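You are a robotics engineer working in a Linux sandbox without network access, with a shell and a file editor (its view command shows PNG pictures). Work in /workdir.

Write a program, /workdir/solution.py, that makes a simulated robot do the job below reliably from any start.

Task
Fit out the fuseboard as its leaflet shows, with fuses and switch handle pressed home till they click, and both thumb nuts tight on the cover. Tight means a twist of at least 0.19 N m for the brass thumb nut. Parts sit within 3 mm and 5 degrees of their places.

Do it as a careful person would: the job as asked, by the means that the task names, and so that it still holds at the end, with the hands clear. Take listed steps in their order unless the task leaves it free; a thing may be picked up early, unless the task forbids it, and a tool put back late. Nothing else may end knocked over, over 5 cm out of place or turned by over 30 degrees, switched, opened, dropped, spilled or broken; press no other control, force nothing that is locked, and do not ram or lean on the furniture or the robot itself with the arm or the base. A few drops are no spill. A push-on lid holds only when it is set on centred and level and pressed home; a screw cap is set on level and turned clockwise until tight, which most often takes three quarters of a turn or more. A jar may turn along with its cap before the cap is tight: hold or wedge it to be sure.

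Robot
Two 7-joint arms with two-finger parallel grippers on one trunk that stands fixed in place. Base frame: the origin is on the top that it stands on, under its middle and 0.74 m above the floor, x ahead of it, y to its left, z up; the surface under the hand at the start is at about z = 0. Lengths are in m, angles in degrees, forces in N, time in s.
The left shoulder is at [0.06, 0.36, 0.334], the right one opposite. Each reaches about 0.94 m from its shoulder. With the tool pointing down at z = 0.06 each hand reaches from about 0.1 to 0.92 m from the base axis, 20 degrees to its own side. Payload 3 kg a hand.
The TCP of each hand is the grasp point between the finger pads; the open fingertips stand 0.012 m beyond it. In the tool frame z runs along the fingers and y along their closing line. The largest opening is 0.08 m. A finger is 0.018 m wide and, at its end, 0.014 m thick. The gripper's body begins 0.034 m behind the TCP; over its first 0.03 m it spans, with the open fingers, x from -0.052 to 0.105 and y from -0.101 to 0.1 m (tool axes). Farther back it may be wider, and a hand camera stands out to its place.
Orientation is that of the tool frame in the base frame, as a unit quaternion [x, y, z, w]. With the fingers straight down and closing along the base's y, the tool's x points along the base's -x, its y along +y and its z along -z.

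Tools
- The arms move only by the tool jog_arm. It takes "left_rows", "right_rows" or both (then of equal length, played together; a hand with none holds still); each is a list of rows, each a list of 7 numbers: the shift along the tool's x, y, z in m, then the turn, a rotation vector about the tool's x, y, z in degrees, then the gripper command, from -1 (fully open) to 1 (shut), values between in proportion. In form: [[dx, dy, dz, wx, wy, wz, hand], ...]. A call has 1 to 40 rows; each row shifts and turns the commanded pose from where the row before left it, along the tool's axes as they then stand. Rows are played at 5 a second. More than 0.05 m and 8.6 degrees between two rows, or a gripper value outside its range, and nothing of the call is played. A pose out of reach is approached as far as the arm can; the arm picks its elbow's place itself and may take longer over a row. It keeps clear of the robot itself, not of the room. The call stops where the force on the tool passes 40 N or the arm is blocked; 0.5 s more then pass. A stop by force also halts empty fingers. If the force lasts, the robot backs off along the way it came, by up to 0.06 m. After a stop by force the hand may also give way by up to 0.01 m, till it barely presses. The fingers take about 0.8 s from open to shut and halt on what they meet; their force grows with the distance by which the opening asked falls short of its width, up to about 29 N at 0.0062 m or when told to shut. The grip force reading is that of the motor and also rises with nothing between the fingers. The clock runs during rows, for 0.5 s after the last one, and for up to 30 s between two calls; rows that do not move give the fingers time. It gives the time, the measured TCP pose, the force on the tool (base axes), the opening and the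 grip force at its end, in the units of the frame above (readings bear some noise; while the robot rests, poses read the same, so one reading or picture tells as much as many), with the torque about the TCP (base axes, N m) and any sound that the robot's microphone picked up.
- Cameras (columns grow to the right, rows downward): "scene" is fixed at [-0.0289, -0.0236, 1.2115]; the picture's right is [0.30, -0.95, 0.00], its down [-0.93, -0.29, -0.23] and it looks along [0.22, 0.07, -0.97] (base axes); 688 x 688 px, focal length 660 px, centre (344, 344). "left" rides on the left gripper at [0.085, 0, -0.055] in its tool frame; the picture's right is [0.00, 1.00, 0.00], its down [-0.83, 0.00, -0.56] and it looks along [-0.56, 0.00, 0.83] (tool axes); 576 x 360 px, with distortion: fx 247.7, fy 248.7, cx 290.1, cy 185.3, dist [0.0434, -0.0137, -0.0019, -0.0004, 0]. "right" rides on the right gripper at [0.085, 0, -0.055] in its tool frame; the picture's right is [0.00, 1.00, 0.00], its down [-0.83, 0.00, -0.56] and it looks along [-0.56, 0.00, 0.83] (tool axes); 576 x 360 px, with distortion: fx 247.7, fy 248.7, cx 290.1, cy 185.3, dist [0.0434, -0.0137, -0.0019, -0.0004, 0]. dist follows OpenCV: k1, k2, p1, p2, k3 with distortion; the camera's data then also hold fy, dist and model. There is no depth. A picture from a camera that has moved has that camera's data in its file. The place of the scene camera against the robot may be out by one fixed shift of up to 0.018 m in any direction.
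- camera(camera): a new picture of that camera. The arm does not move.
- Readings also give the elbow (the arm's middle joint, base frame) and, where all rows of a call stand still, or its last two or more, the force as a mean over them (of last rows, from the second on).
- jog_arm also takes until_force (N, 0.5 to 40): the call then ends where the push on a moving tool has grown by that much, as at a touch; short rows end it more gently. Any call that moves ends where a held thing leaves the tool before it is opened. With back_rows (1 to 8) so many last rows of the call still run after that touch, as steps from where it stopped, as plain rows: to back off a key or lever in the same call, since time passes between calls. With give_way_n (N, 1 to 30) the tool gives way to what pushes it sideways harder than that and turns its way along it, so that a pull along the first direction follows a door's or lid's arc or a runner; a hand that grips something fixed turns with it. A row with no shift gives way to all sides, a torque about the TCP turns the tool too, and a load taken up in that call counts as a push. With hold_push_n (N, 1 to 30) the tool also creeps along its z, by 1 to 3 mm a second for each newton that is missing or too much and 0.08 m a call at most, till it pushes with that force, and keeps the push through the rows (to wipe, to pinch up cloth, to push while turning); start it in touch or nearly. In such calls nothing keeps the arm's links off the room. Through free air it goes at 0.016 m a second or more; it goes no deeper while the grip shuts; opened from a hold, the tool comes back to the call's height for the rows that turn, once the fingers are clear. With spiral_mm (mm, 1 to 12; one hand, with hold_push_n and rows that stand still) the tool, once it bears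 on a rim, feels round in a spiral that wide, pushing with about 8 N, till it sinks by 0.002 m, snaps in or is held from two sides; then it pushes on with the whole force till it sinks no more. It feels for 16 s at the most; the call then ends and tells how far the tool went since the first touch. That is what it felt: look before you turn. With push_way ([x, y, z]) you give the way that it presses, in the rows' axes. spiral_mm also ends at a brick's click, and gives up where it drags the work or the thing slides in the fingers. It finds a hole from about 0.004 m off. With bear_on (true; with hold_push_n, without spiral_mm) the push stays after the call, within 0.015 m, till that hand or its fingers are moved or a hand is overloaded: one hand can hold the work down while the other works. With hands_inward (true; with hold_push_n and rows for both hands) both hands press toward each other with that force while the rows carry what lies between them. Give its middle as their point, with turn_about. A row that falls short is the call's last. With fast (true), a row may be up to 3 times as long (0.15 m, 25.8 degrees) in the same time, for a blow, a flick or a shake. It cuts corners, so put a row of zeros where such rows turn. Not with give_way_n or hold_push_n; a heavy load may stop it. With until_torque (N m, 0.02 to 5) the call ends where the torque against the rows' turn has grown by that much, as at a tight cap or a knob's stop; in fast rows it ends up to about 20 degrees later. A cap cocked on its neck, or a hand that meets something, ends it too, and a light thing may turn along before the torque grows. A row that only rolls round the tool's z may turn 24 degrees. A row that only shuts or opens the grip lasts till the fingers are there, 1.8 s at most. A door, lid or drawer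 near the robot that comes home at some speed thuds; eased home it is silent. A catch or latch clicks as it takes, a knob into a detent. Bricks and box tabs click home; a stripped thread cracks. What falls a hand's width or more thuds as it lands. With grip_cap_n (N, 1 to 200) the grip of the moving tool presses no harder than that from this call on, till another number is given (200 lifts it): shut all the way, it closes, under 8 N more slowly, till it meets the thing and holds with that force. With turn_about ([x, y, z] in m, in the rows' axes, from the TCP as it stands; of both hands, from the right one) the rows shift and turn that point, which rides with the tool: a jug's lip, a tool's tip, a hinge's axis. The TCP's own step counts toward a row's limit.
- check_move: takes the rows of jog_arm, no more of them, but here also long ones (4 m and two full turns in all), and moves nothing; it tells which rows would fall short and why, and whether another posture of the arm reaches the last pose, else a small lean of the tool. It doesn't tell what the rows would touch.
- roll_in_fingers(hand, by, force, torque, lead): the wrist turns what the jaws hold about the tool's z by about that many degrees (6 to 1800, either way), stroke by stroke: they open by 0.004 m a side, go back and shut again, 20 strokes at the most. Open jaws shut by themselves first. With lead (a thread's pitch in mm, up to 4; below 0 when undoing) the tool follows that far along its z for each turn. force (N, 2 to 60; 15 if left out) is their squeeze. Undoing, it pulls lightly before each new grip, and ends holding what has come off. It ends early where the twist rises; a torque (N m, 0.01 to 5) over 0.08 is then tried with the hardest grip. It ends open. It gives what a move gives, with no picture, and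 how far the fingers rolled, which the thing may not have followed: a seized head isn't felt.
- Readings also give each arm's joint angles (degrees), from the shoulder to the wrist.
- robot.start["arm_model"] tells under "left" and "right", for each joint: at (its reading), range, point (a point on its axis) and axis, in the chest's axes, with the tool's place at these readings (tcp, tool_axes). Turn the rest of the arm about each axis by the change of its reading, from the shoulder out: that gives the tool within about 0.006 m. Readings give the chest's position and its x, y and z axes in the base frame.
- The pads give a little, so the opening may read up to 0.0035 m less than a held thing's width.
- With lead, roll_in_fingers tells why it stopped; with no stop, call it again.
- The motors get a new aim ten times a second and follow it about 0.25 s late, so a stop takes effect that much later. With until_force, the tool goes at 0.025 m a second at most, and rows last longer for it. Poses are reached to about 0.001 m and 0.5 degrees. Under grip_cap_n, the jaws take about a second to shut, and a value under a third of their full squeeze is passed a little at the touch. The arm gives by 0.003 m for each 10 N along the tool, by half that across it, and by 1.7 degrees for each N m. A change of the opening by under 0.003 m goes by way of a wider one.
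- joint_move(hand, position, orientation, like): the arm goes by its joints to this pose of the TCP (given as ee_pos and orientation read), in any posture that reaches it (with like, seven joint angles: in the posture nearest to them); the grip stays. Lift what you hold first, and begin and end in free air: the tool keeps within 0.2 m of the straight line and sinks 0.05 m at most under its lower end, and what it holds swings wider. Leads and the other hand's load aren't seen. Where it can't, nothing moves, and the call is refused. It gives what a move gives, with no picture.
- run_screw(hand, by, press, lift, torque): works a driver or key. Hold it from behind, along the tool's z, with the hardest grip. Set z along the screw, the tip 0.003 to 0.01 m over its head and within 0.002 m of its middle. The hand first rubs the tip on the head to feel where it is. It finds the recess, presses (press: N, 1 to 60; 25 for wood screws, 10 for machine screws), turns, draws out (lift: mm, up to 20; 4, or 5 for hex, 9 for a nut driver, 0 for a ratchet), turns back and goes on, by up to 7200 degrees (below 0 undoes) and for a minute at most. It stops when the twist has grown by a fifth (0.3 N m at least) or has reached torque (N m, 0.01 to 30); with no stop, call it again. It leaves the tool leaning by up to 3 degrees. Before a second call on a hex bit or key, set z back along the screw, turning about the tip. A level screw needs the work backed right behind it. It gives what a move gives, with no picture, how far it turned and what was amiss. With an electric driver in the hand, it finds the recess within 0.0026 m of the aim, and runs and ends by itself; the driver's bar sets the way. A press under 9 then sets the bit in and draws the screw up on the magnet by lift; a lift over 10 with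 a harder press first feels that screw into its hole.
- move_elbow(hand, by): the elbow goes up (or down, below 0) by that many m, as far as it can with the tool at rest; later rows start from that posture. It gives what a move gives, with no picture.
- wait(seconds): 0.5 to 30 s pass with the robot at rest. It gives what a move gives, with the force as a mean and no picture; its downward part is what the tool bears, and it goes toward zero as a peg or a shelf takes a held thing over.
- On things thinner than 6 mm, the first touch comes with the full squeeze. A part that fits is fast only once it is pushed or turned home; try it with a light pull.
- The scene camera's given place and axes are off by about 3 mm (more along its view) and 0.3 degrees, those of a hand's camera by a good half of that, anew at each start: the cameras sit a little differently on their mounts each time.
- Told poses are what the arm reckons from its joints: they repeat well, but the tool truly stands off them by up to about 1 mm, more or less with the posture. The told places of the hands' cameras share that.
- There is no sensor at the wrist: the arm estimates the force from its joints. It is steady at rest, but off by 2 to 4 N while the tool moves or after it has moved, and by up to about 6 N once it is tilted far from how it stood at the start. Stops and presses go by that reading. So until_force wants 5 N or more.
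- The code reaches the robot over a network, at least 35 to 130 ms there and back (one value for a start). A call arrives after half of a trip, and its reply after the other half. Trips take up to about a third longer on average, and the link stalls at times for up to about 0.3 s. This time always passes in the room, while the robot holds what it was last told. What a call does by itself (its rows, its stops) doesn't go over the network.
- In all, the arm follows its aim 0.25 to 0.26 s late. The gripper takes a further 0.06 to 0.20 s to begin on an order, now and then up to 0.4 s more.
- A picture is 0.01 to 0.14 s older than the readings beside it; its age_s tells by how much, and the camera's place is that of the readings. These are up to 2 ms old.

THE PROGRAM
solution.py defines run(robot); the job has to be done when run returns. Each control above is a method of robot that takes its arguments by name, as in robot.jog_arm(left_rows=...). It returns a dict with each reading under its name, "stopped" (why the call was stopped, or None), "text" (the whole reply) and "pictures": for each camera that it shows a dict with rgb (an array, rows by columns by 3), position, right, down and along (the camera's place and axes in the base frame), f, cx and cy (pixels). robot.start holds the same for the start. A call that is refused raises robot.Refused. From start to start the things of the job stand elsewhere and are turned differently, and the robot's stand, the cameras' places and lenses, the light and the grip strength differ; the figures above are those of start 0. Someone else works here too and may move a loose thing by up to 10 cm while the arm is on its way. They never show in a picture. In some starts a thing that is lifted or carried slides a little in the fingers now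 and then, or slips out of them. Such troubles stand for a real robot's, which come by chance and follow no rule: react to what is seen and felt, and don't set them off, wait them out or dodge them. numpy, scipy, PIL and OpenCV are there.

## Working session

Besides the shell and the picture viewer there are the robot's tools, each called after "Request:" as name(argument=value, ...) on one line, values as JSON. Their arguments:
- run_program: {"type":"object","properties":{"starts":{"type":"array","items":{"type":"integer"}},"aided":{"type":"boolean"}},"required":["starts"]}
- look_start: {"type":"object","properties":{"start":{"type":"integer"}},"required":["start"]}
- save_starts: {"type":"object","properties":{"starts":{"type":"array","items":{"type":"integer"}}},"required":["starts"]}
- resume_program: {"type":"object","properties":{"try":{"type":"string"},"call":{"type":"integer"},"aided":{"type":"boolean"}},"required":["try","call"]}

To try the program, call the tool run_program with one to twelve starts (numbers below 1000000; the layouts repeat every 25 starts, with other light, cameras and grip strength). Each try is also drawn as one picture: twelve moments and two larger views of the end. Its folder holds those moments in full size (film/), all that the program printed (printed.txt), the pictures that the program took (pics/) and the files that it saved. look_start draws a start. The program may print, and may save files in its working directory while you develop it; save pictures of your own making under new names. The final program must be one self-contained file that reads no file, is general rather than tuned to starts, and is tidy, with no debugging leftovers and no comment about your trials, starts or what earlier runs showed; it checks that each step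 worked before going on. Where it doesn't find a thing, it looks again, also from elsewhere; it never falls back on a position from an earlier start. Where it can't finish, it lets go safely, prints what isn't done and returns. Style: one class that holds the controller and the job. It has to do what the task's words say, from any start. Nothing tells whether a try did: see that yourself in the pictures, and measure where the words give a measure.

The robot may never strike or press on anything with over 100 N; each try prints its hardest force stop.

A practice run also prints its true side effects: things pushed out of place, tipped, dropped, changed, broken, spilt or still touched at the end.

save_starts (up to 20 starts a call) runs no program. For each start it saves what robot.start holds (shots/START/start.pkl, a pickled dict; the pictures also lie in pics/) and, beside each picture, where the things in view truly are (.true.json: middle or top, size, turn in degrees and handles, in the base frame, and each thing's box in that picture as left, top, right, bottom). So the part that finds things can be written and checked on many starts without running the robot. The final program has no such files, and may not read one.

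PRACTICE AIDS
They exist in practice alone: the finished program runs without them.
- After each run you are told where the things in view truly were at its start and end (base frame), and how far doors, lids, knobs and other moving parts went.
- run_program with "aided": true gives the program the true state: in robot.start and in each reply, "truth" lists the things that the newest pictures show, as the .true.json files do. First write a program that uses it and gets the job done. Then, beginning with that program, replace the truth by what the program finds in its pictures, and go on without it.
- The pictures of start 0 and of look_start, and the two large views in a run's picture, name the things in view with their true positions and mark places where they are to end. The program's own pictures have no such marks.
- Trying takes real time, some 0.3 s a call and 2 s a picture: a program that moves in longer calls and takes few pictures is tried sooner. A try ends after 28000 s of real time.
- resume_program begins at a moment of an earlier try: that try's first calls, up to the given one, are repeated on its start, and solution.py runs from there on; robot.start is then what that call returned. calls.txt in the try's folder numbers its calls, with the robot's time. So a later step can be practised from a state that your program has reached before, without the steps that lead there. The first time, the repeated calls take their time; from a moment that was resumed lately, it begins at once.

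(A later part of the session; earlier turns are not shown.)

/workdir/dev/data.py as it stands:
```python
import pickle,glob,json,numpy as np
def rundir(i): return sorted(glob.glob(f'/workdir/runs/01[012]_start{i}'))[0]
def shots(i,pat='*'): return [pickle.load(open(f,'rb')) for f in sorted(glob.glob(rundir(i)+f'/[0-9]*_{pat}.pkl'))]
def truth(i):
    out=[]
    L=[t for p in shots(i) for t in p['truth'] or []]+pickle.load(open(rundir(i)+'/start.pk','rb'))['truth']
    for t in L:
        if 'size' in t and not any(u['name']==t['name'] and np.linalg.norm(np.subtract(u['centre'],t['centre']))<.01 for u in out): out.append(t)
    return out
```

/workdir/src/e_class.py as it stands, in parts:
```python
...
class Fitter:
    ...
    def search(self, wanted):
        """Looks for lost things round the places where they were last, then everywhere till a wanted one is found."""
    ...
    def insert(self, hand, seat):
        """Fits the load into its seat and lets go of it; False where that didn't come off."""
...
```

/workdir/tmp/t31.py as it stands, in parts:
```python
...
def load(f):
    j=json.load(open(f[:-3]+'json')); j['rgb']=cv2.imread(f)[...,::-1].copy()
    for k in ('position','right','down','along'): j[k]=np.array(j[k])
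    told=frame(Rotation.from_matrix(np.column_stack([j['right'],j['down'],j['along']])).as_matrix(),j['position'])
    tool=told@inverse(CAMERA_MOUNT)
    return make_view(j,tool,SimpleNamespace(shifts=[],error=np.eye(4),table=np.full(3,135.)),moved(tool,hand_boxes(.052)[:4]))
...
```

```bash
cd /workdir; cat tmp/t31.py | head -40; cat > tmp/s1.py <<'EOF'
import re, glob, pickle, sys, numpy as np
sys.path.insert(0, '.')
for d in sorted(glob.glob('runs/02[78]_*')):
    lines = open(d + '/log.txt').read().split('\n')
    ps = sorted(glob.glob(d + '/p*.pkl'))
    final = {}
    cur = None
    recs = []
    for l in lines:
        s = l.strip()
        if s.startswith('> fetch'):
            m = re.search(r'<(\w+) (\w+) .*hold\(([^)]*)\).*to\(([^)]*)\)', s)
            cur = dict(name=m.group(1) + ' ' + m.group(2), hold=m.group(3), to=m.group(4), detour='DETOUR' in s, meas=[], seat=None, press=[])
            recs.append(cur)
        elif s.startswith('< measure_load') and cur:
            m = re.search(r'hold \(([^)]*)\) score (\S+)(?: TRUE err \[([^]]*)\] yaw \S+ tilt (\S+))?', s)
            cur['meas'].append((m.group(1).split(' l')[-1], m.group(2), m.group(4)))
        elif s.startswith('< is_seated') and cur:
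            m = re.search(r'TRUE err \[([^]]*)\] yaw \S+ tilt (\S+)', s)
            cur['seat'] = m.groups() if m else s[:60]
        elif s.startswith('> feel_for') and cur:
            cur['press'].append('feel')
    print(d)
    for r in recs:
        if r['meas'] and ('carrier' in r['name'] or 'handle' in r['name']):
            print('  %-15s %s hold %-32s' % (r['name'], 'D' if r['detour'] else ' ', r['hold']), ' '.join('%s/%s/t%s' % m for m in r['meas']), r['press'] or '', '=>', r['seat'])
EOF
python tmp/s1.py
```

```text
import sys,json,glob; sys.path.insert(0,'.')
from solution import *
def load(f):
    j=json.load(open(f[:-3]+'json')); j['rgb']=cv2.imread(f)[...,::-1].copy()
    for k in ('position','right','down','along'): j[k]=np.array(j[k])
    told=frame(Rotation.from_matrix(np.column_stack([j['right'],j['down'],j['along']])).as_matrix(),j['position'])
    tool=told@inverse(CAMERA_MOUNT)
    return make_view(j,tool,SimpleNamespace(shifts=[],error=np.eye(4),table=np.full(3,135.)),moved(tool,hand_boxes(.052)[:4]))
run=sys.argv[1]; B=shift(float(sys.argv[2]),float(sys.argv[3]))@turn('z',float(sys.argv[4])); out=[]
paints='red blue white green white yellow'.split()
for f in sorted(glob.glob(f'runs/{run}/pics/*_[lr]*.png')):
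    j=json.load(open(f[:-3]+'json')); told=frame(Rotation.from_matrix(np.column_stack([j['right'],j['down'],j['along']])).as_matrix(),j['position'])
    tl=inverse(B)@told@inverse(CAMERA_MOUNT); p=tl[:3,3]*1e3; k=abs(WAYS-p[0]).argmin()
    if abs(WAYS[k]-p[0])<10 and abs(p[1])<10 and 130<p[2]<150:
        v=load(f); b=fit_edges([v],SHAPES['board'],B,[3,3,2,.3,.3,1],NOTHING,(6,5,4,3,2,2))
        e=b@seat_for('carrier',WAYS[k]); c=SimpleNamespace(kind='carrier',paint=paints[k],shape=SHAPES['carrier'])
        q=fit_edges([v],c.shape,e,[1.5,1.5,1.5,5,5,1.5],NOTHING,(5,4,3,2,2)); d=inverse(e)@q
        print(f.split('/')[-1],k+1,'score %.2f'%agreement([v],c,q,NOTHING)[0],'foot',(d[:3,3]*1e3).round(1),'top',((apply(d,np.array([[0,0,.0388]]))[0]-[0,0,.0388])*1e3).round(1),'rot',Rotation.from_matrix(d[:3,:3]).as_rotvec(degrees=True).round(1),'tool',p.round(1),'%.0f'%lean(tl))
runs/027_start27
  red carrier       hold 0.0 -0.0 36.9 y-180.0 l180.0     179.8/0.64/t0 179.8/0.63/t0 ['feel'] => (' 0.4 -0.2  0.1', '0')
  blue carrier      hold 0.0 0.0 36.9 y-0.0 l180.0        179.9/0.68/t0 179.9/0.50/t0 ['feel'] => (' 0.8 -0.8  0.1', '3')
  white carrier     hold -0.0 0.0 38.4 y-0.0 l180.0       180.0/0.75/t0 180.0/0.86/t0 ['feel'] => ('0.8 0.1 0.1', '2')
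  green carrier     hold -0.0 -0.0 36.9 y180.0 l180.0     179.8/0.86/t0 179.8/0.83/t0 ['feel'] => ('0.7 0.2 0.1', '2')
  white carrier     hold 0.0 -0.0 36.9 y-0.0 l180.0       179.8/0.55/t0 179.8/0.55/t0 ['feel'] => ('0.6 0.  0.1', '0')
  yellow carrier  D hold -19.9 0.0 1.6 y-90.0 l85.0       85.1/0.06/t94 85.1/0.10/t94  => None
  yellow carrier  D hold -30.5 0.0 19.8 y-90.0 l118.0     118.2/0.92/t0 118.2/0.92/t0  => None
  yellow carrier    hold 0.0 0.0 36.9 y-180.0 l180.0      179.9/0.41/t0 179.9/0.36/t0 ['feel'] => ('0.8 0.3 0.1', '0')
  orange handle     hold -8.4 0.0 20.7 y-180.0 l152.0     152.2/0.74/t0 152.2/0.78/t0  => (' 1.8 -0.3  0.1', '0')
runs/027_start29
  red carrier       hold -0.0 0.0 36.9 y0.0 l180.0        179.8/0.73/t0 179.8/0.72/t0 ['feel'] => (' 0.2 -1.6  0.1', '0')
  blue carrier      hold 0.0 -0.0 36.9 y-180.0 l180.0     175.9/0.32/t0 175.9/0.30/t4 ['feel'] => ('-0.4 -0.2  0.1', '4')
  white carrier     hold -0.0 -0.0 36.9 y-180.0 l180.0    179.9/0.90/t0 179.9/0.94/t0 ['feel'] => ('-0.1 -0.1  0.1', '2')
  green carrier   D hold -9.0 -24.9 12.0 y180.0 l90.0     90.0/0.80/t97 90.0/0.66/t97  => None
  green carrier   D hold 20.8 -0.0 35.8 y180.0 l135.0     134.7/0.53/t1 134.7/0.49/t0  => None
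  green carrier     hold -0.0 0.0 36.9 y180.0 l180.0      179.7/0.88/t0 179.7/0.86/t0 ['feel'] => ('-0.5  0.6  0.1', '1')
  white carrier     hold 0.0 0.0 36.9 y-180.0 l180.0      179.9/0.44/t0 179.9/0.40/t0 ['feel'] => ('-0.7  0.2  0.1', '1')
  yellow carrier    hold 0.0 -0.0 36.9 y-0.0 l180.0       179.8/0.07/t0 175.9/0.30/t0 ['feel'] => (' 0.3 -1.4  0.1', '4')
  orange handle     hold -3.5 0.0 21.9 y180.0 l170.0      170.0/0.78/t0 170.0/0.81/t0  => ('0.4 1.4 0.1', '0')
runs/027_start33
  red carrier     D hold -26.3 0.0 28.7 y-90.0 l132.0     132.1/0.95/t0 132.1/0.95/t1  => None
  red carrier       hold -0.0 -0.0 36.9 y-0.0 l180.0      179.9/0.70/t0 179.9/0.71/t0 ['feel'] => ('-0.5 -0.1  0.1', '0')
  blue carrier      hold 0.0 -0.0 36.9 y0.0 l180.0        179.9/0.53/t0 179.9/0.47/t0 ['feel'] => ('-0.8 -0.4  0.1', '0')
  white carrier     hold -5.1 -0.0 38.0 y180.0 l170.0     170.0/0.83/t0 170.0/0.80/t0 ['feel'] => (' 0.  -0.2  0.1', '1')
  green carrier   D hold 19.0 0.0 33.7 y90.0 l147.0       150.9/0.37/t0 150.9/0.41/t4  => None
  green carrier     hold -0.0 0.0 36.9 y-180.0 l180.0     179.9/0.87/t0 179.9/0.76/t0 ['feel'] => ('-0.5 -0.2  0.1', '1')
  white carrier     hold -5.1 0.0 38.0 y-180.0 l170.0     169.9/0.88/t0 169.9/0.85/t0 ['feel'] => ('-0.4  0.2  0.1', '1')
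  yellow carrier  D hold -26.4 0.0 28.7 y-180.0 l132.0    132.0/0.96/t0 132.0/0.97/t0  => None
  yellow carrier    hold 0.0 0.0 36.9 y-0.0 l180.0        173.1/0.39/t0 171.1/0.42/t7 ['feel'] => ('-1.  -1.7 -0.9', '6')
  orange handle     hold 0.0 0.0 20.5 y0.0 l180.0         179.7/0.74/t0 179.7/0.73/t0  => ('-1.4  0.8  0. ', '0')
runs/027_start38
  red carrier       hold 0.0 0.0 36.9 y-0.0 l180.0        179.7/0.61/t1 179.7/0.55/t1 ['feel'] => ('-0.5  0.2  0.1', '2')
  blue carrier      hold -0.0 0.0 36.9 y-0.0 l180.0       179.8/0.72/t0 179.8/0.71/t0 ['feel'] => ('-0.3 -0.   0.1', '1')
  white carrier     hold -5.1 0.0 38.0 y0.0 l170.0        169.9/0.86/t0 167.9/0.79/t2 ['feel'] => ('-0.   0.5  0.1', '2')
  green carrier     hold -11.6 0.0 39.6 y-0.0 l160.0      160.3/0.00/t0 160.3/0.00/t0 ['feel'] => ('-0.2  0.3 -0.9', '2')
  white carrier   D hold -3.0 0.0 44.4 y90.0 l180.0       179.8/0.92/t1 179.8/0.91/t0  => None
  white carrier     hold -0.0 0.0 36.9 y180.0 l180.0      179.9/0.60/t0 179.9/0.40/t0 ['feel'] => ('0.1 1.6 0.1', '0')
  yellow carrier  D hold -23.4 -0.0 31.5 y90.0 l140.0     139.9/0.89/t0 139.9/0.90/t0  => None
  yellow carrier  D hold 32.2 -0.0 5.4 y0.0 l83.0         82.9/0.08/t97 82.9/0.13/t98  => None
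  yellow carrier  D hold 20.8 0.0 35.8 y-180.0 l135.0     135.0/0.55/t0 135.0/0.48/t0  => None
  yellow carrier    hold -5.1 0.0 38.0 y-0.0 l170.0       166.1/0.77/t3 166.1/0.81/t1 ['feel'] => ('-0.6  0.4  0.1', '2')
  orange handle     hold 0.0 0.0 20.5 y-180.0 l180.0      179.9/0.77/t0 179.9/0.72/t0  => ('0.6 0.  0.1', '0')
runs/027_start42
  red carrier       hold 0.0 0.0 36.9 y-0.0 l180.0        179.9/0.69/t0 179.9/0.60/t0 ['feel'] => ('-0.4 -1.2  0.1', '0')
  blue carrier      hold -0.0 -0.0 36.9 y180.0 l180.0     179.8/0.83/t0 179.8/0.86/t0 ['feel'] => ('-0.1 -0.3  0.1', '0')
  white carrier     hold -5.1 0.0 38.0 y180.0 l170.0      170.1/0.90/t0 170.1/0.84/t0 ['feel'] => ('-0.7  0.2  0.1', '1')
  green carrier   D hold -23.4 0.0 31.5 y90.0 l140.0      124.0/-0.01/t97  => None
  green carrier   D hold 32.2 -0.0 5.4 y0.0 l83.0         82.9/0.42/t97 82.9/0.56/t97  => None
  green carrier   D hold 32.2 0.0 5.4 y0.0 l83.0          82.9/0.61/t97 98.9/0.30/t96  => None
  green carrier   D hold 20.8 0.0 35.8 y-180.0 l135.0     131.0/0.18/t0 127.0/0.40/t4  => None
  green carrier   D hold -32.2 0.0 5.4 y-180.0 l83.0      83.2/0.89/t97 83.2/0.91/t97  => None
  green carrier   D hold -29.4 0.0 24.9 y-0.0 l116.0      116.1/0.72/t1 116.1/0.70/t1  => None
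  green carrier     hold 0.0 0.0 36.9 y-0.0 l180.0        179.9/0.75/t0 179.9/0.63/t0 ['feel'] => ('0.3 0.5 0.1', '0')
  white carrier   D hold 8.0 0.0 6.8 y180.0 l93.0         88.8/0.13/t99 88.8/0.17/t96  => None
  white carrier   D hold 20.8 0.0 35.8 y180.0 l135.0      134.9/0.59/t0 134.9/0.50/t1  => None
  white carrier     hold 0.0 -0.0 36.9 y-180.0 l180.0     179.9/0.66/t0 179.9/0.48/t0 ['feel'] => ('-0.2  0.2  0.1', '1')
  yellow carrier  D hold 0.0 24.9 10.5 y-0.0 l90.0        90.0/0.55/t98 90.0/0.59/t98  => None
  yellow carrier  D hold 20.8 0.0 34.3 y-180.0 l135.0     130.9/0.66/t0 130.9/0.64/t3  => None
  yellow carrier    hold 0.0 0.0 36.9 y-180.0 l180.0      179.7/0.48/t0 179.7/0.37/t0 ['feel'] => ('-0.2  0.2  0.1', '0')
  orange handle     hold -0.0 0.0 23.5 y0.0 l180.0        179.9/0.63/t0 179.9/0.77/t0  => ('-1.   0.5  0.1', '0')
runs/028_start51
  red carrier       hold 0.0 0.0 36.9 y-0.0 l180.0        179.6/0.49/tNone 179.6/0.47/tNone ['feel'] => < is_seated True  <red carrier (283.9 109.7 63.7 y-90.0 l0.0
  blue carrier      hold 0.0 0.0 36.9 y180.0 l180.0       179.8/0.76/tNone 179.8/0.71/tNone ['feel'] => < is_seated True  <blue carrier (284.0 77.8 63.7 y90.1 l0.0)
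  white carrier     hold 0.0 -0.0 36.9 y180.0 l180.0      179.9/0.92/tNone 179.9/0.92/tNone ['feel'] => < is_seated True  <white carrier (284.0 45.0 63.7 y90.0 l0.0
  green carrier     hold 0.0 -0.0 36.9 y-0.0 l180.0       179.6/0.68/tNone 179.6/0.59/tNone ['feel'] => < is_seated True  <green carrier (284.5 13.9 63.7 y89.9 l0.0
  white carrier     hold 0.0 0.0 36.9 y-0.0 l180.0        179.8/0.90/tNone 179.8/0.90/tNone ['feel'] => < is_seated True  <white carrier (283.9 -18.4 63.7 y-90.0 l0
  yellow carrier  D hold -17.0 0.0 8.3 y-0.0 l93.0        93.1/0.56/tNone 93.1/0.64/tNone  => None
  yellow carrier  D hold -27.9 0.0 24.9 y-0.0 l116.0      115.9/0.77/tNone 115.9/0.68/tNone  => None
  yellow carrier    hold 0.0 -0.0 36.9 y-180.0 l180.0     179.8/0.51/tNone 179.8/0.58/tNone ['feel'] => < is_seated True  <yellow carrier (284.5 -50.1 63.7 y-90.2 l
  orange handle     hold -0.0 0.0 20.5 y-180.0 l180.0     179.8/0.64/tNone 179.8/0.81/tNone  => < is_seated True  <orange handle (284.6 -129.9 70.5 y-90.0 l
runs/028_start53
  red carrier       hold -0.0 0.0 36.9 y-180.0 l180.0     179.8/0.81/tNone 179.8/0.82/tNone ['feel'] => < is_seated True  <red carrier (326.7 91.4 63.7 y67.1 l0.0) 
  blue carrier      hold 15.3 0.0 36.5 y0.0 l152.0        152.2/0.39/tNone 152.2/0.10/tNone ['feel'] => < is_seated True  <blue carrier (313.8 61.5 63.7 y67.2 l0.0)
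  white carrier     hold 0.0 0.0 36.9 y0.0 l180.0         179.8/0.73/tNone 179.8/0.62/tNone ['feel'] => < is_seated True  <white carrier (301.3 32.4 63.7 y67.0 l0.0
  green carrier     hold -5.1 -0.0 38.0 y-180.0 l170.0    170.1/0.52/tNone 170.1/0.57/tNone ['feel'] => < is_seated True  <green carrier (288.7 2.5 63.7 y-113.0 l0.
  white carrier     hold 0.0 0.0 36.9 y-0.0 l180.0        179.8/0.29/tNone 179.8/0.30/tNone ['feel'] => < is_seated True  <white carrier (276.2 -26.6 63.7 y67.0 l0.
  yellow carrier    hold 3.6 -0.0 39.5 y180.0 l170.0      170.1/0.36/tNone 170.1/0.37/tNone ['feel'] => < is_seated True  <yellow carrier (263.8 -56.6 63.7 y-112.9 
  orange handle     hold 3.5 -0.0 21.9 y0.0 l170.0        170.2/0.60/tNone 170.2/0.48/tNone  => < is_seated True  <orange handle (232.5 -128.9 70.5 y67.0 l0
runs/028_start66
  red carrier       hold 11.6 -0.0 36.6 y180.0 l160.0     160.2/0.73/tNone 160.2/0.76/tNone ['feel'] => < is_seated True  <red carrier (334.1 15.2 63.7 y92.9 l0.0) 
  blue carrier      hold -13.8 0.0 38.0 y-0.0 l152.0      152.1/0.84/tNone 152.1/0.88/tNone ['feel'] => < is_seated True  <blue carrier (336.9 -16.4 63.7 y92.4 l0.0
  white carrier     hold 0.0 0.0 36.9 y-0.0 l180.0        179.9/0.64/tNone 179.9/0.62/tNone ['feel'] => < is_seated True  <white carrier (337.3 -48.0 63.7 y-87.5 l0
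  green carrier     hold 0.0 0.0 36.9 y-180.0 l180.0      179.8/0.80/tNone 179.8/0.80/tNone ['feel'] => < is_seated True  <green carrier (338.7 -79.9 63.7 y92.4 l0.
  white carrier     hold -0.0 -0.0 36.9 y-180.0 l180.0    179.9/0.93/tNone 179.9/0.96/tNone ['feel'] => < is_seated True  <white carrier (340.0 -111.4 63.7 y92.5 l0
  yellow carrier    hold -0.0 -0.0 36.9 y180.0 l180.0     179.8/0.75/tNone 179.8/0.64/tNone ['feel'] => < is_seated True  <yellow carrier (341.4 -143.8 63.7 y92.4 l
  orange handle     hold 2.0 0.0 21.9 y180.0 l170.0       170.2/0.78/tNone 170.2/0.67/tNone ['feel'] => < is_seated True  <orange handle (344.5 -222.4 70.5 y-87.2 l
runs/028_start69
  red carrier       hold -16.8 0.0 38.0 y180.0 l152.0     152.0/0.89/tNone 152.0/0.90/tNone ['feel'] => < is_seated True  <red carrier (334.9 10.1 63.7 y90.0 l0.0) 
  blue carrier      hold 0.0 0.0 36.9 y-0.0 l180.0        179.8/0.78/tNone 179.8/0.72/tNone ['feel'] => < is_seated True  <blue carrier (334.8 -22.0 63.7 y90.1 l0.0
  white carrier     hold 0.0 0.0 36.9 y-0.0 l180.0        179.8/0.64/tNone 179.8/0.37/tNone ['feel'] => < is_seated True  <white carrier (334.2 -54.2 63.7 y90.1 l0.
  green carrier   D hold 0.0 24.9 10.5 y0.0 l90.0         90.3/0.67/tNone 90.3/0.68/tNone  => None
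  green carrier   D hold 20.8 0.0 35.8 y-180.0 l135.0     135.0/0.33/tNone 135.0/0.35/tNone  => None
  green carrier     hold -16.8 0.0 35.0 y-0.0 l152.0      151.9/0.85/tNone 151.9/0.85/tNone ['feel'] => < is_seated True  <green carrier (334.3 -85.5 63.7 y-89.8 l0
  white carrier     hold -0.0 0.0 36.9 y180.0 l180.0      179.9/0.81/tNone 179.9/0.85/tNone ['feel'] => < is_seated True  <white carrier (334.1 -117.7 63.7 y90.2 l0
  yellow carrier    hold -5.1 0.0 38.0 y180.0 l170.0      170.0/0.82/tNone 170.0/0.86/tNone ['feel'] => < is_seated True  <yellow carrier (334.5 -150.1 63.7 y-89.9 
  orange handle     hold -3.5 0.0 20.4 y180.0 l170.0      169.9/0.84/tNone 169.9/0.83/tNone  => < is_seated True  <orange handle (334.5 -228.8 70.5 y90.2 l0
runs/028_start71
runs/028_start72
  red carrier     D hold -11.6 -0.0 38.1 y90.0 l160.0     160.0/0.95/tNone 160.0/0.94/tNone  => None
  red carrier       hold -5.1 -0.0 38.0 y-0.0 l170.0      170.2/0.79/tNone 170.2/0.83/tNone ['feel'] => < is_seated True  <red carrier (296.9 -310.2 63.7 y101.4 l0.
  blue carrier      hold -0.0 0.0 36.9 y0.0 l180.0        179.8/0.79/tNone 179.8/0.79/tNone ['feel'] => < is_seated True  <blue carrier (290.6 -278.6 63.7 y101.4 l0
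  white carrier     hold -0.0 -0.0 36.9 y-0.0 l180.0      179.9/0.59/tNone 179.9/0.62/tNone ['feel'] => < is_seated True  <white carrier (284.4 -247.1 63.7 y101.4 l
  green carrier     hold -0.0 0.0 36.9 y-0.0 l180.0       179.9/0.75/tNone 179.9/0.75/tNone ['feel'] => < is_seated True  <green carrier (278.1 -215.9 63.7 y101.4 l
  white carrier     hold 11.6 -0.0 36.6 y180.0 l160.0     159.9/0.75/tNone 159.9/0.79/tNone ['feel'] => < is_seated True  <white carrier (271.7 -184.5 63.7 y-78.6 l
  yellow carrier    hold -11.6 0.0 36.6 y-180.0 l160.0    160.1/0.86/tNone 160.1/0.80/tNone ['feel'] => < is_seated True  <yellow carrier (265.0 -153.0 63.7 y101.4 
  orange handle   D hold -0.0 0.0 19.0 y90.0 l180.0       179.8/0.37/tNone 179.8/0.52/tNone  => None
  orange handle     hold 0.0 0.0 20.5 y180.0 l180.0       179.8/0.63/tNone 179.8/0.60/tNone  => < is_seated True  <orange handle (249.5 -74.8 70.5 y-78.5 l0
```

```bash
cd /workdir; cat tmp/e5.py; echo ------; cat tmp/e4.py | head -60; grep -l "slide_in_fingers" tmp/*.py dev/*.py; sed -n 495,556p runs/027_start29/log.txt | cut -c1-190
```

```text
import sys; sys.path.insert(0,'tmp')
from ed import *
E='e_class.py'
sub(E,'''        self.loads = dict.fromkeys(HANDS)
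''','''        self.loads, self.left_loose = dict.fromkeys(HANDS), dict.fromkeys(HANDS, 0)
''')
sub(E,"hold=None, surface=None, last=None, score=0.0))","hold=None, surface=None, last=None, score=0.0, turned=0))")
sub(E,"thing.pose, thing.seat, thing.hold, thing.last = None, None, None, near","thing.pose, thing.seat, thing.hold, thing.last, thing.turned = None, None, None, near, 0")
sub(E,'''        """Brings a hand above a nut on its stud; gives the hand, its way down and how far it can roll each way."""
''','''        """Brings a hand above a nut on its stud; gives the hand, its way down and how far it can roll each way.

        A hand that has failed to get a nut tight gives way to the other one.
        """
''')
sub(E,'''                    ways.append((way.cost + 108 / swing + 0.3 * self.is_parked(hand), hand, way, swing))
''','''                    cost = way.cost + 108 / swing + 0.3 * self.is_parked(hand) + 20 * self.left_loose[hand]
                    ways.append((cost, hand, way, swing))
''')
s=open('src/e_class.py').read()
a=s.index("        for turned in np.arange(0, 1.8 * NUT_TURNS"); b=s.index("    def fasten(")
s=s[:a]+'''        most = max(nut.turned, NUT_TURNS) + 1050
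        while felt < 2 and nut.seat is not None and nut.turned < most:
            if not self.roll(hand, NUT_OPENING, middle, -swing):
                self.glide(hand, middle @ turn("z", -swing))
            felt += nut.turned > NUT_TURNS and self.feels_tight(hand)
            self.roll(hand, 0.0, middle, swing)
            nut.turned += 2 * swing
            if abs(self.width(hand) - nut.shape.size[0]) > 4 * MM:
                self.lose(nut, middle[:3, 3])
        self.roll(hand, NUT_OPENING, middle, 0)
        self.withdraw(hand, way)
        self.left_loose[hand] += felt < 2 and nut.seat is not None
        return felt == 2 and nut.seat is not None

'''+s[b:]
s=s.replace('''        """Sets a nut on the stud at x and tightens it; True once it is tight."""
        for _ in range(3):''','''        """Sets a nut on the stud at x and tightens it; True once it is tight."""
        for _ in range(4):''')
open('src/e_class.py','w').write(s)
------
import sys; sys.path.insert(0,'tmp')
from ed import *
method('route','''
    def detours(self, hand, start, goal):
        """Lists of postures to pass through on the way from one posture to another, the most direct first."""
        arm, ends = self.arms[hand], np.array([start, goal])
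        tools = tool_poses(arm, ends)
        a, b = (self.rest_posture(hand, tool[:3, 3], end[6]) for tool, end in zip(tools, ends))
        ahead = self.rest_posture(hand, (1, arm.point[0, 1]), ends[:, 6].mean())
        middles = [[], [ends.sum(0) / 3 + (a + b) / 6], [(a + b) / 2], [a], [b], [a, b], [ahead], [a, ahead, b]]
        yield from middles
        for height in (0.12, 0.25):
            up, over = solve_postures(arm, raised(tools, height), ends)[0]
            for middle in middles:
                yield from ([up, *middle], [*middle, over], [up, *middle, over])
        for scatter in np.random.default_rng(0).normal(0, 0.5, (20, 7)):
            for end, rest in ((start, a), (goal, b)):
                aside = np.clip((end + rest) / 2 + scatter, *(arm.limits + [0.2, -0.2]).T)
                yield [aside, a, b] if end is start else [a, b, aside]

    def route(self, hand, goal):
        """Postures between which the arm can go straight, by its joints, to the goal; None if there are none."""
        start, legs = self.posture(hand), {}
        setting = self.width(hand), self.load_boxes(hand), self.obstacles(hand, other_parked=False)

        def is_clear(p, q, margin):
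            if (*p, *q) not in legs:
                legs[*p, *q] = self.room(hand, np.linspace(p, q, 32), *setting)
            gaps = legs[*p, *q]
            first, last = gaps[0] if p is start else np.inf, gaps[-1] if q is goal else np.inf
            return gaps.min() > min(margin, first - 2 * MM, max(last - 2 * MM, 0))

        for margin in (0.018, 0.008):
            for vias in self.detours(hand, start, goal):
                path = [start, *vias, goal]
                if all(is_clear(p, q, margin) for p, q in zip(path, path[1:])):
                    return path
        return None
''')
sub('e_class.py','''                legs[*p, *q] = self.room(hand, np.linspace(p, q, 32), *setting)
            gaps = legs[*p, *q]
''','''                legs[(*p, *q)] = self.room(hand, np.linspace(p, q, 32), *setting)
            gaps = legs[(*p, *q)]
''')
tmp/e_old.py
tmp/final_v1.py
tmp/t26.py
tmp/u2.py
    #233 t351 jog_a r 4  (417.7 85.8 77.2 y-25.0 l179.9) F [1.2, 1.0, 1.4] Tz -0.02 w51.6 g0
    #234 camera right
      obs <blue carrier (417.0 84.9 0.3 y155.2 l0.0) 0.74> moved 0.6 0.4  
      obs <white carrier (473.5 193.7 0.9 y68.5 l0.0) 0.47> moved 0.8 0.2  
      obs <brass nut (404.1 6.8 1.1 y0.2 l0.0) 0.75> moved 0.3 0.0  
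    #235 t354 jog_a r 8 uf9 (417.4 85.1 37.6 y-25.0 l179.9) F [0.6, 2.2, 0.3] Tz 0.12 w51.6 g0
    #236 t355 jog_a r 1  (417.3 85.1 37.6 y-25.0 l179.9) F [0.5, 2.3, 0.3] Tz 0.12 w40.4 g30
    #237 camera right
    #238 t356 jog_a r 2  (417.0 84.5 57.1 y-25.0 l179.8) F [0.7, 1.6, 0.7] Tz 0.05 w40.4 g30
    #239 t357 jog_a r 5  (417.1 84.8 185.5 y-25.0 l179.8) F [0.8, 0.6, -0.4] Tz 0.04 w40.4 g30
  < fetch True  
  > insert right (-78.0 0.0 63.7 y0.0 l0.0)
    > way_to right arr(2, 4, 4) 0.019
      #240 t360 joint r   (286.0 60.5 184.7 y-88.5 l179.7) F [0.4, 0.9, 0.4] Tz 0.06 w40.4 g30 [60, 2, 2, 141, 0, 37, -30] off1
    < way_to <way (286.2 61.3 100.9 y-88.6 l179.9)>  
    > measure_load right
      #242 camera right
    < measure_load <ns>  hold (1.1 0.1 37.5 y179.9 l175.9) score 0.32 TRUE err [-0.1  0.9 -0.5] yaw -88.0 tilt 0 z [0.147, 0.186]
    > measure_board <ns>
    < measure_board (288.1 -15.0 0.1 y-88.4 l0.1)  score 0.71
    #243 t362 jog_a r 4  (286.1 61.3 120.4 y-88.5 l175.9) F [0.5, 0.4, 0.6] Tz 0.1 w40.4 g30
    > measure_load right
      #244 camera right
    < measure_load <ns>  hold (1.4 0.1 37.4 y179.9 l175.9) score 0.30 TRUE err [0.  0.6 0.4] yaw -88.0 tilt 4 z [0.082, 0.122]
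    > measure_board <ns>
    < measure_board (287.7 -16.1 1.0 y-88.5 l0.9)  score 0.66
    #245 t363 jog_a r 1  (286.5 60.9 115.1 y-88.7 l175.8) F [0.0, 0.6, 1.2] Tz 0.05 w40.4 g30
    > press_home right (287.2 60.8 101.9 y-88.7 l175.9) True
      #246 t365 jog_a r 5 uf7 (286.4 61.0 110.5 y-88.6 l175.9) F [-0.2, 1.8, 0.0] Tz 0.02 w40.4 g31 STOP stopped in row 3 (right hand): the force on the tool changed by as much as was asked;
      > feel_for_seat right 18
        #247 t368 jog_a r 3  (286.4 61.0 101.3 y-88.8 l175.7) F [0.3, 0.8, -1.0] Tz -0.02 w40.4 g30 STOP stopped in row 3 (right hand): it sank and bears again, or is held from two sides; th
      < feel_for_seat None  
    < press_home True  
    #248 t368 jog_a r 1  (286.4 61.0 101.3 y-88.8 l175.7) F [0.0, 0.5, -0.7] Tz -0.01 w40.4 g30
    #249 t370 jog_a r 1  (286.4 60.9 101.3 y-88.8 l175.7) F [0.4, 0.0, -0.4] Tz 0.03 w52.4 g0
    #250 t371 jog_a r 3  (286.7 61.1 146.6 y-88.9 l175.7) F [1.0, 1.1, 0.5] Tz 0.04 w52.4 g0
    > is_seated right <blue carrier None 0.30> (-78.0 0.0 63.7 y180.0 l0.0)
      #251 camera right
      > measure_board <ns>
      < measure_board (288.5 -15.0 0.4 y-88.3 l0.2)  score 0.60
    < is_seated True  <blue carrier (285.6 61.8 63.7 y91.5 l0.0) 0.56>TRUE err [-0.4 -0.2  0.1] yaw -89.0 tilt 4 z [0.063, 0.104]
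    #252 t372 jog_a r 3  (286.4 61.0 185.4 y-88.4 l179.7) F [1.4, 0.7, 0.8] Tz -0.11 w52.4 g0
  < insert True  
< install <blue carrier (285.6 61.8 63.7 y91.5 l0.0) 0.56> 1.7s 
CHECKPOINT 252
> install carrier -46
  > plan_next_move [<white carrier (473.5 193.7 0.9 y68.5 l0.0) 0.47>, <white carrier (346.9 375.3 0.1 y168.6 l0.0) 0.73>] (-46.0 0.0 63.7 y0.0 l0.0)
  < plan_next_move <plan right c0.5 pick(473.5 193.7 37.8 y-111.5 l180.0) hold(-0.0 -0.0 36.9 y-180.0 l180.0) open 51.7 to(286.5 29.9 63.7 y91.5 l0.0)>  
  > fetch <white carrier (473.5 193.7 0.9 y68.5 l0.0) 0.47> <plan right c0.5 pick(473.5 193.7 37.8 y-111.5 l180.0) hold(-0.0 -0.0 36.9 y-180.0 l180.0) open 51.7 to(286.5 29.9 63.7 y91.5 l0.0
    #253 t373 jog_a r 1  (286.4 61.0 185.0 y-88.4 l179.7) F [1.1, 1.0, 0.9] Tz -0.07 w52.4 g0
    #254 t375 joint r   (473.3 194.0 184.8 y-111.6 l179.8) F [1.7, 0.9, -0.7] Tz -0.07 w52.4 g0 [54, 34, 0, 92, 0, 54, -15] off1
    #256 camera right
      obs <brown cover (511.9 309.4 -1.0 y13.0 l0.0) 0.67> moved 3.0 0.2  
      obs <white carrier (473.3 194.4 0.9 y68.6 l0.0) 0.72> moved 0.7 0.1  
      obs <yellow carrier (318.9 208.8 0.1 y74.2 l0.0) 0.77> moved 0.3 0.7  
    #257 t377 jog_a r 4  (473.9 194.5 78.5 y-111.6 l179.8) F [1.2, 1.1, 3.1] Tz 0.14 w52.4 g0
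    #258 camera right
      obs <brown cover (511.7 309.8 -0.8 y13.2 l0.0) 0.36> moved 0.5 0.1  
      obs <white carrier (473.4 193.9 0.8 y68.6 l0.0) 0.59> moved 0.5 0.0  
      obs <white carrier (346.7 375.4 0.3 y167.9 l0.0) 0.66> moved 0.3 0.7  
    #259 t379 jog_a r 9 uf9 (473.7 194.3 37.4 y-111.6 l179.9) F [-0.4, 1.5, 1.2] Tz 0.03 w52.4 g0
    #260 t381 jog_a r 1  (473.7 194.3 37.5 y-111.6 l179.9) F [-0.1, 2.0, 1.2] Tz 0.02 w40.4 g30
```

```bash
cd /workdir; grep -n "^def make_view" -A32 solution.py; grep -n "^def fit_edges" -A12 solution.py; grep -n "^def outline" -A40 solution.py; grep -n '"carrier"' solution.py | head -20
```

```text
436:def make_view(picture, tool, mount, screens):
437-    """A picture made ready for measuring; screens are the robot's boxes.
438-
439-    The mount keeps what is known of its camera: the shifts of its told place from the tool's, the error of
440-    its seat on the hand, and the colour in which it shows the table.
441-    """
442-    axes = Rotation.from_matrix(np.column_stack([picture["right"], picture["down"], picture["along"]]))
443-    mount.shifts.append(picture["position"] - (tool @ CAMERA_MOUNT)[:3, 3])
444-    told = frame(axes.as_matrix(), picture["position"] - np.median(mount.shifts, axis=0))
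445-    lens = np.array([[picture["f"], 0, picture["cx"] - 0.5], [0, picture["fy"], picture["cy"] - 0.5], [0, 0, 1]])
446-    view = SimpleNamespace(told=told, tool=told @ inverse(CAMERA_MOUNT), mount=mount, screens=screens, lens=lens,
447-                           bend=np.array(picture["dist"], float), extent=np.array(picture["rgb"].shape[1::-1]) - 1)
448-    image = cv2.GaussianBlur(picture["rgb"].astype(np.float32), (0, 0), 0.6) + 1
449-    grid = np.mgrid[4:view.extent[0]:8, 4:view.extent[1]:8].reshape(2, -1).T
450-    floor = on_level(view, grid, 0.0)
451-    greys = sample(image, grid[(floor[:, 0] > 0) & (floor[:, 0] < 0.6) & in_sight(view, floor)])
452-    greys = greys[np.ptp(greys, axis=1) < 0.25 * greys.max(1, initial=0)]
453-    if len(greys) > 150:
454-        mount.table = np.median(greys[:, 1]) * np.median(greys / greys[:, 1:2], axis=0)
455-    view.image = image / mount.table.astype(np.float32)
456-    view.hsv = cv2.cvtColor(cv2.GaussianBlur(view.image, (0, 0), 0.7), cv2.COLOR_RGB2HSV)
457-    bright = image[..., :2].min(2)
458-    view.glare, view.paints = bright > max(205, 0.93 * bright.max()), {}
459-    return view
460-
461-
462-def paint_map(view, paint):
463-    """How well each pixel has this paint, from 0 to 1."""
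464-    if paint not in view.paints:
465-        hue, width, saturations, values = PAINTS[paint]
466-        h, s, v = cv2.split(view.hsv)
467-        if paint == "white":
468-            window = 2 * int(0.04 * view.lens[0, 0] / max(view.told[2, 3], 0.1)) + 1
621:def fit_edges(views, shape, pose, slack, screens, reaches=(4, 3, 2, 2), axes=np.eye(3)):
622-    return fit_together(views, [(shape, pose, slack, screens)], reaches, axes=axes)[0]
623-
624-
625-def paint_match(view, edges, paint, shifts=np.zeros((1, 2))):
626-    """For each shift of the outline: how far the paint lies just inside it and not just outside."""
627-    pixels, normals, lengths = edges.pixels[edges.bounds], edges.normals[edges.bounds], edges.lengths[edges.bounds]
628-    if len(pixels) == 0:
629-        return np.zeros(len(shifts))
630-    gap = max(1.5, 2 * MM * view.lens[0, 0] / np.linalg.norm(edges.points.mean(0) - view.told[:3, 3]))
631-    inside, outside = sample(paint_map(view, paint),
632-                             pixels + np.array([-gap, gap])[:, None, None, None] * normals + shifts[:, None])
633-    return (inside - outside) @ lengths / lengths.sum()
535:def outline(view, shape, pose, screens, tops_only=False):
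536-    """The shape's edges that should show in the picture, and which of them bound its paint."""
537-    eye = apply(inverse(pose), camera_pose(view)[None, :3, 3])[0]
538-    facing = np.einsum("nij,nj->ni", shape.normals, eye - shape.points) > 0
539-    upward = facing & (shape.normals @ pose[2, :3] > 0.7)
540-    border, top = facing[:, 0] != facing[:, 1], upward[:, 0] != upward[:, 1]
541-    index = np.flatnonzero(border | top | shape.sharp & (facing[:, 0] | shape.clear[shape.owners]))
542-    entries = crossings(eye, shape.points[index], shape.boxes)
543-    entries[np.arange(len(shape.boxes))[:, None] == shape.owners[index]] = np.inf
544-    free = (entries[~shape.clear] > 1).all(0)
545-    index, alone = index[free], np.isinf(entries[shape.coloured][:, free]).all(0)
546-    points = apply(pose, shape.points[index])
547-    seen = in_sight(view, points, screens)
548-    share = shape.lengths[index][seen].sum() / shape.lengths[index].sum()
549-    index, points, alone = index[seen], points[seen], alone[seen]
550-    steps = np.stack([0 * points, shape.tangents[index], unit(shape.outward[index])]) @ pose[:3, :3].T * 0.1 * MM
551-    if tops_only:
552-        top = top[index] & (points[:, 2] > apply(pose, shape.corners)[:, 2].max() - 8 * MM)
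553-        steps[2, top, 2] = 0
554-    pixels, along, outward = project(view, points + steps)
555-    normals = unit((along - pixels)[:, ::-1] * [1, -1])
556-    normals *= np.where(((outward - pixels) * normals).sum(1, keepdims=True) < 0, -1, 1)
557-    bounds = shape.painted[index] & (shape.marked[index] | (top if tops_only else border[index] & alone))
558-    return SimpleNamespace(
559-        points=points, pixels=pixels, normals=normals, share=share, bounds=bounds,
560-        lengths=shape.lengths[index] * np.linalg.norm(along - pixels, axis=1) / (0.1 * MM),
561-        crisp=(border | shape.sharp)[index])
562-
563-
564-def nearest_edges(view, edges, reach):
565-    """How far along its normal each edge really lies, in pixels, and how plainly it shows there (0 to 1)."""
566-    steps = np.arange(-reach - 1, reach + 1.01, 0.5)
567-    sideways = np.array([-1, 0, 1])[:, None, None] * edges.normals[:, ::-1] * [1, -1]
568-    strip = sample(view.image, (edges.pixels + sideways)[:, :, None] + steps[:, None] * edges.normals[:, None])
569-    profile = strip.mean(0)
570-    across = np.linalg.norm(profile[:, 2:] - profile[:, :-2], axis=2)
571-    along = np.linalg.norm(strip[2] - strip[0], axis=2)[:, 2:-2] / 2
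572-    before, peak, after = across[:, :-2], across[:, 1:-1], across[:, 2:]
573-    plain = np.maximum(peak - along, 0) * (peak >= before) * (peak > after)
574-    best = (np.sqrt(plain) * np.exp(-(steps[2:-2] / reach) ** 2)).argmax(1)
575-    before, peak, after, plain = (a[np.arange(len(best)), best] for a in (before, peak, after, plain))
372:    "carrier": make_shape(
951:STEPS = {**{f"the {kind} of way {way}": (kind, x) for kind in ("shield", "carrier") for way, x in enumerate(WAYS, 1)},
957:SEATS = {"shield": (58.5, 13, False), "carrier": (63.7, 11, True), "handle": (70.5, 10.5, True),
```

```bash
cd /workdir; cat tmp/u2.py; echo -----; cat tmp/t26.py | head -50; python - <<'EOF'
import pickle,glob
d=pickle.load(open('runs/027_start29/p0242.pkl','rb')); print(d.keys()); print(d['read'].keys()); print([t for t in d['truth'] if 'carrier' in t['name']][:2])
print(sorted(glob.glob('runs/027_start29/ck*')))
EOF
```

```text
import sys; sys.path.insert(0,'dev')
from lib import *
for n,kind,paint,hold,k in held_cases(sys.argv[1],9):
    v=pic(sys.argv[1],n)
    if k==0:
        t=mk(kind,paint)
        if n==599: hold=shift(.001,0,.007)@hold
        p=fit_edges([v],t.shape,v.tool@hold,[1,.7,1,.05,.02,.05],NO,(4,3,2,2),v.tool[:3,:3]); t.hold=inverse(v.tool)@p; t.surface=surface_of(v,t.shape,p); print(f'\n{n} {v.hand[0]} {paint} {kind} {len(t.surface.points)}',end=''); continue
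    t0=time.time(); h,sc=slide_in_fingers(v,t,v.tool)
    r=Rotation.from_matrix(h[:3,:3]).as_rotvec(degrees=True)[1]
    c=centre_of(t,v.tool@t.hold); tr=min([u for u in v.truth if 'size' in u],key=lambda u:np.linalg.norm(c-u['centre']))
    print(' | %.0f %.0f p%.0f s%.2f (%.0f/%.0f)'%(*h[[0,2],3]*1e3,r,sc,lean(v.tool@h@t.hold),tr['tilt']),end='')
print(time.time()-t0)
-----
import sys; sys.path.insert(0,'dev')
from lib import *
SH=SHAPES['cover']; old=SimpleNamespace(**vars(SH)); old.clear=SH.clear&False
import re
for run in sorted(glob.glob('runs/02[1378]_start*')):
    run=run[5:]; L=open(f'runs/{run}/log.txt').read()
    if '> install cover' not in L or '< insert' not in L.split('> install cover')[1]: continue
    part=L.split('> install cover')[1].split('< install')[0]; ns=[int(n) for n in re.findall(r'#(\d+) camera',part)]
    if len(ns)!=6: print(run,'skip',len(ns)); continue
    try: V=[pic(run,n) for n in ns]
    except Exception as e: print(run,'err',e); continue
    ck=V[0].ck; c=ck.cover; scr=np.concatenate([moved(t.pose,SHAPES[t.kind].boxes) for t in ck.things if t.pose is not None and t is not c]); out=[]; res=[]
    for sh in (old,SH):
        t=mk('cover','brown'); t.shape=sh; p=c.pose; sc=[]
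        for v in V[:2]: s,p=settle([v],t,p,scr); sc.append(s)
        t.hold=fit_hold(V[2],sh,inverse(V[2].tool)@p@np.eye(4)); t.surface=surface_of(V[2],sh,V[2].tool@t.hold); sl=[]
        for v in V[3:5]:
            d,s=slide_in_fingers(v,t); sl.append('%.0f/%.0f'%(np.linalg.norm(d[:3,3])*1e3,lean(d)))
            if not np.allclose(d,np.eye(4)): t.hold=fit_hold(v,sh,d@t.hold)
        seat=ck.board.pose@shift(-.03,0,.0585); s5=agreement([V[5]],t,fit_edges([V[5]],sh,seat,[1.5]*6,scr,(5,4,3,2,2)),scr)[0]
        res.append((p,t.hold)); out.append('%.2f %.2f %s seat %.2f'%(*sc,' '.join(sl),s5))
    print(run,' | '.join(out),'dpose',((res[0][0]-res[1][0])[:3,3]*1e3).round(1),'%.2f'%angle(res[0][0],res[1][0]),'dhold',((res[0][1]-res[1][1])[:3,3]*1e3).round(1),flush=True)
dict_keys(['position', 'right', 'down', 'along', 'f', 'cx', 'cy', 'fy', 'dist', 'model', 'age_s', 'rgb', 'cam', 'truth', 'read'])
dict_keys(['stopped', 'text', 'clock', 'left_ee_pos', 'left_orientation', 'left_wrist_force', 'left_wrist_torque', 'left_width', 'left_finger_force', 'left_joint angles', 'left_elbow', 'right_ee_pos', 'right_orientation', 'right_wrist_force', 'right_wrist_torque', 'right_width', 'right_finger_force', 'right_joint angles', 'right_elbow', 'chest position', 'chest axes'])
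[{'name': 'red fuse carrier', 'centre': [0.285, 0.095, 0.083], 'size': [0.023, 0.044, 0.039], 'yaw': -90.0, 'tilt': 0, 'foot_top_z': [0.063, 0.102]}, {'name': 'blue fuse carrier', 'centre': [0.286, 0.06, 0.167], 'size': [0.023, 0.044, 0.039], 'yaw': -88.0, 'tilt': 0, 'foot_top_z': [0.147, 0.186]}]
['runs/027_start29/ck0037.pkl', 'runs/027_start29/ck0060.pkl', 'runs/027_start29/ck0084.pkl', 'runs/027_start29/ck0107.pkl', 'runs/027_start29/ck0131.pkl', 'runs/027_start29/ck0178.pkl', 'runs/027_start29/ck0201.pkl', 'runs/027_start29/ck0225.pkl', 'runs/027_start29/ck0252.pkl', 'runs/027_start29/ck0276.pkl', 'runs/027_start29/ck0349.pkl', 'runs/027_start29/ck0373.pkl', 'runs/027_start29/ck0397.pkl', 'runs/027_start29/ck0421.pkl', 'runs/027_start29/ck0447.pkl', 'runs/027_start29/ck0473.pkl', 'runs/027_start29/ck0507.pkl', 'runs/027_start29/ck0548.pkl']
```

```bash
cd /workdir; cat dev/lib.py; ls runs/02[0-4]* -d; for d in runs/0[012]*; do n=$(ls $d/p*.pkl 2>/dev/null | wc -l); [ $n -gt 60 ] && echo $d $n $(grep -c "TRUE err" $d/log.txt) $(ls $d/ck* 2>/dev/null | wc -l); done
```

```text
import sys,glob,time,pickle,numpy as np,cv2
sys.path.insert(0,'/workdir/dev')
from data import *
np.set_printoptions(precision=3,suppress=True,linewidth=170)
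for _f in sorted(glob.glob('/workdir/src/[a-d]_*.py')): exec(compile(open(_f).read(),_f,'exec'))
def tool_of(r,h): return frame(Rotation.from_quat(r[h+'_orientation']).as_matrix(),r[h+'_ee_pos'])
def arms_of(st): return {h:arm_chain(st['arm_model'][h],np.array(st['chest position'])) for h in HANDS}
def new_mounts(): return {h:SimpleNamespace(shifts=[],error=np.eye(4),table=np.full(3,135.)) for h in HANDS}
def screens_of(arms,r,h):
    o=HANDS[h=='left']
    return np.concatenate([moved(tool_of(r,h),hand_boxes(r[h+'_width'])[:4]),moved(tool_of(r,o),hand_boxes(r[o+'_width'])),MAST]+[np.concatenate([arms[k].base,link_boxes(arms[k],np.radians(r[k+"_joint angles"])[None])[0][:5 if k==h else 7]]) for k in HANDS])
def views_of(i,pat='survey',mounts=None):
    arms=arms_of(pickle.load(open(rundir(i)+'/start.pk','rb'))); mounts=mounts or new_mounts()
    out=[]
    extra=[]
    if pat=='survey':
        st=pickle.load(open(f'/workdir/shots/{i}/start.pkl','rb')); extra=[dict(st['pictures'][h],cam=h,read=st) for h in HANDS]
    for p in shots(i,pat)+extra:
        v=make_view(p,tool_of(p['read'],p['cam']),mounts[p['cam']],screens_of(arms,p['read'],p['cam'])); v.rgb=p['rgb']; v.hand=p['cam']; v.read=p['read']; out.append(v)
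    return out,mounts
NO=np.zeros((0,5,4))
def draw(view,items,sc=1,screens=NO):
    im=cv2.resize(view.rgb[:,:,::-1].copy(),None,fx=sc,fy=sc,interpolation=cv2.INTER_CUBIC)
    for shape,pose in items:
        e=outline(view,shape,pose,screens)
        for u,b in zip(e.pixels,e.bounds): cv2.circle(im,tuple(np.round((u+.5)*sc-.5).astype(int)),int(sc>1.5),(0,255,0) if b else (255,0,255),-1)
    return im[::-1,::-1].copy()
def tile(ims,cols,out='/workdir/tmp/a.png'):
    ims=list(ims)
    while len(ims)%cols: ims.append(ims[0]*0)
    cv2.imwrite(out,np.vstack([np.hstack(ims[i:i+cols]) for i in range(0,len(ims),cols)]))
def mk(kind,paint=None,pose=None): return SimpleNamespace(kind=kind,paint=paint,shape=SHAPES[kind],pose=pose,score=0)
ORDER=['red','blue','white','green','white','yellow']
def kit(): return [mk('shield',c) for c in ORDER]+[mk('carrier',c) for c in ORDER]+[mk('handle','orange'),mk('nut','brass'),mk('nut','brass')]
def bigs(i,V):
    import os
    f=f'/workdir/tmp/big{i}.pkl'
    if not os.path.exists(f):
        pickle.dump({k:fit_edges(V,SHAPES[k],sweep(V,k)[1],[10,10,.01,.01,.01,4],NO,(6,5,4,3,2)) for k in PATCHES},open(f,'wb'))
    return [mk(k,None,p) for k,p in pickle.load(open(f,'rb')).items()]
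def tname(t):
    w=t['name'].split(); return (w[-1],{'handle':'orange'}.get(w[-1],w[0]))
def pic(run,n,mounts=None):
    import os
    d=glob.glob('/workdir/runs/'+run)[0]; p=pickle.load(open(f'{d}/p{n:04d}.pkl','rb'))
    cks=[f for f in sorted(glob.glob(d+'/ck*.pkl'))]; ck=pickle.load(open(([f for f in cks if int(f[-8:-4])<=n] or cks[:1])[-1],'rb'))
    for t in ck['things']: t.shape=SHAPES[t.kind]
    if not hasattr(ck['mounts']['left'],'shifts'): [setattr(m,'shifts',[]) for m in ck['mounts'].values()]
    v=make_view(p,tool_of(p['read'],p['cam']),ck['mounts'][p['cam']],screens_of(ck['arms'],p['read'],p['cam'])); v.rgb=p['rgb']; v.hand=p['cam']; v.read=p['read']; v.truth=p['truth']; v.ck=SimpleNamespace(**ck)
    return v
import re
def held_cases(run,most=2):
    "(picture number, kind, paint, planned hold, index of the measure since the pick)"
    out=[]; k=0; lines=open(glob.glob('/workdir/runs/'+run)[0]+'/log.txt').read().split('\n')
    for i,l in enumerate(lines):
        m=re.search(r'> fetch <(\w+) (\w+) .*hold\((\S+) (\S+) (\S+) y(\S+) l([\d.]+)\)',l)
        if m:
            paint,kind=m[1],m[2]; x,y,z,yw,ln=map(float,m.groups()[2:]); k=0
            c=[shift(x*MM,y*MM,z*MM)@turn('y',s*ln)@turn('z',a) for s in(1,-1) for a in(0,90,180,270)]
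            c=[h for h in c if abs((heading(h)-yw+180)%360-180)<10]; hold=min(c,key=lambda h:np.linalg.norm(np.cross(unit(h[:3,3]),h[:3,2])))
        if '> measure_load' in l:
            if k<most: out.append((int(re.search(r'#(\d+)',lines[i+1])[1]),kind,paint,hold,k))
            k+=1
    return out
runs/020_start20
runs/021_start0
runs/021_start1
runs/021_start20
runs/022_start20
runs/023_start0
runs/023_start20
runs/023_start5
runs/023_start9
runs/024_start20
runs/014_start0 196 78 10
runs/015_start3 79 3 1
runs/016_start0 67 40 2
runs/016_start3 72 9 3
runs/016_start8 101 77 2
runs/021_start0 65 20 7
runs/021_start1 144 59 18
runs/021_start20 375 42 11
runs/023_start0 120 50 18
runs/023_start20 140 52 18
runs/023_start5 139 57 18
runs/023_start9 158 54 18
runs/027_start27 145 58 19
runs/027_start29 132 56 18
runs/027_start33 134 55 18
runs/027_start38 152 59 18
runs/027_start42 186 69 18
runs/028_start51 147 0 23
runs/028_start53 137 0 18
runs/028_start66 137 0 18
runs/028_start69 158 0 18
runs/028_start72 136 0 18
```

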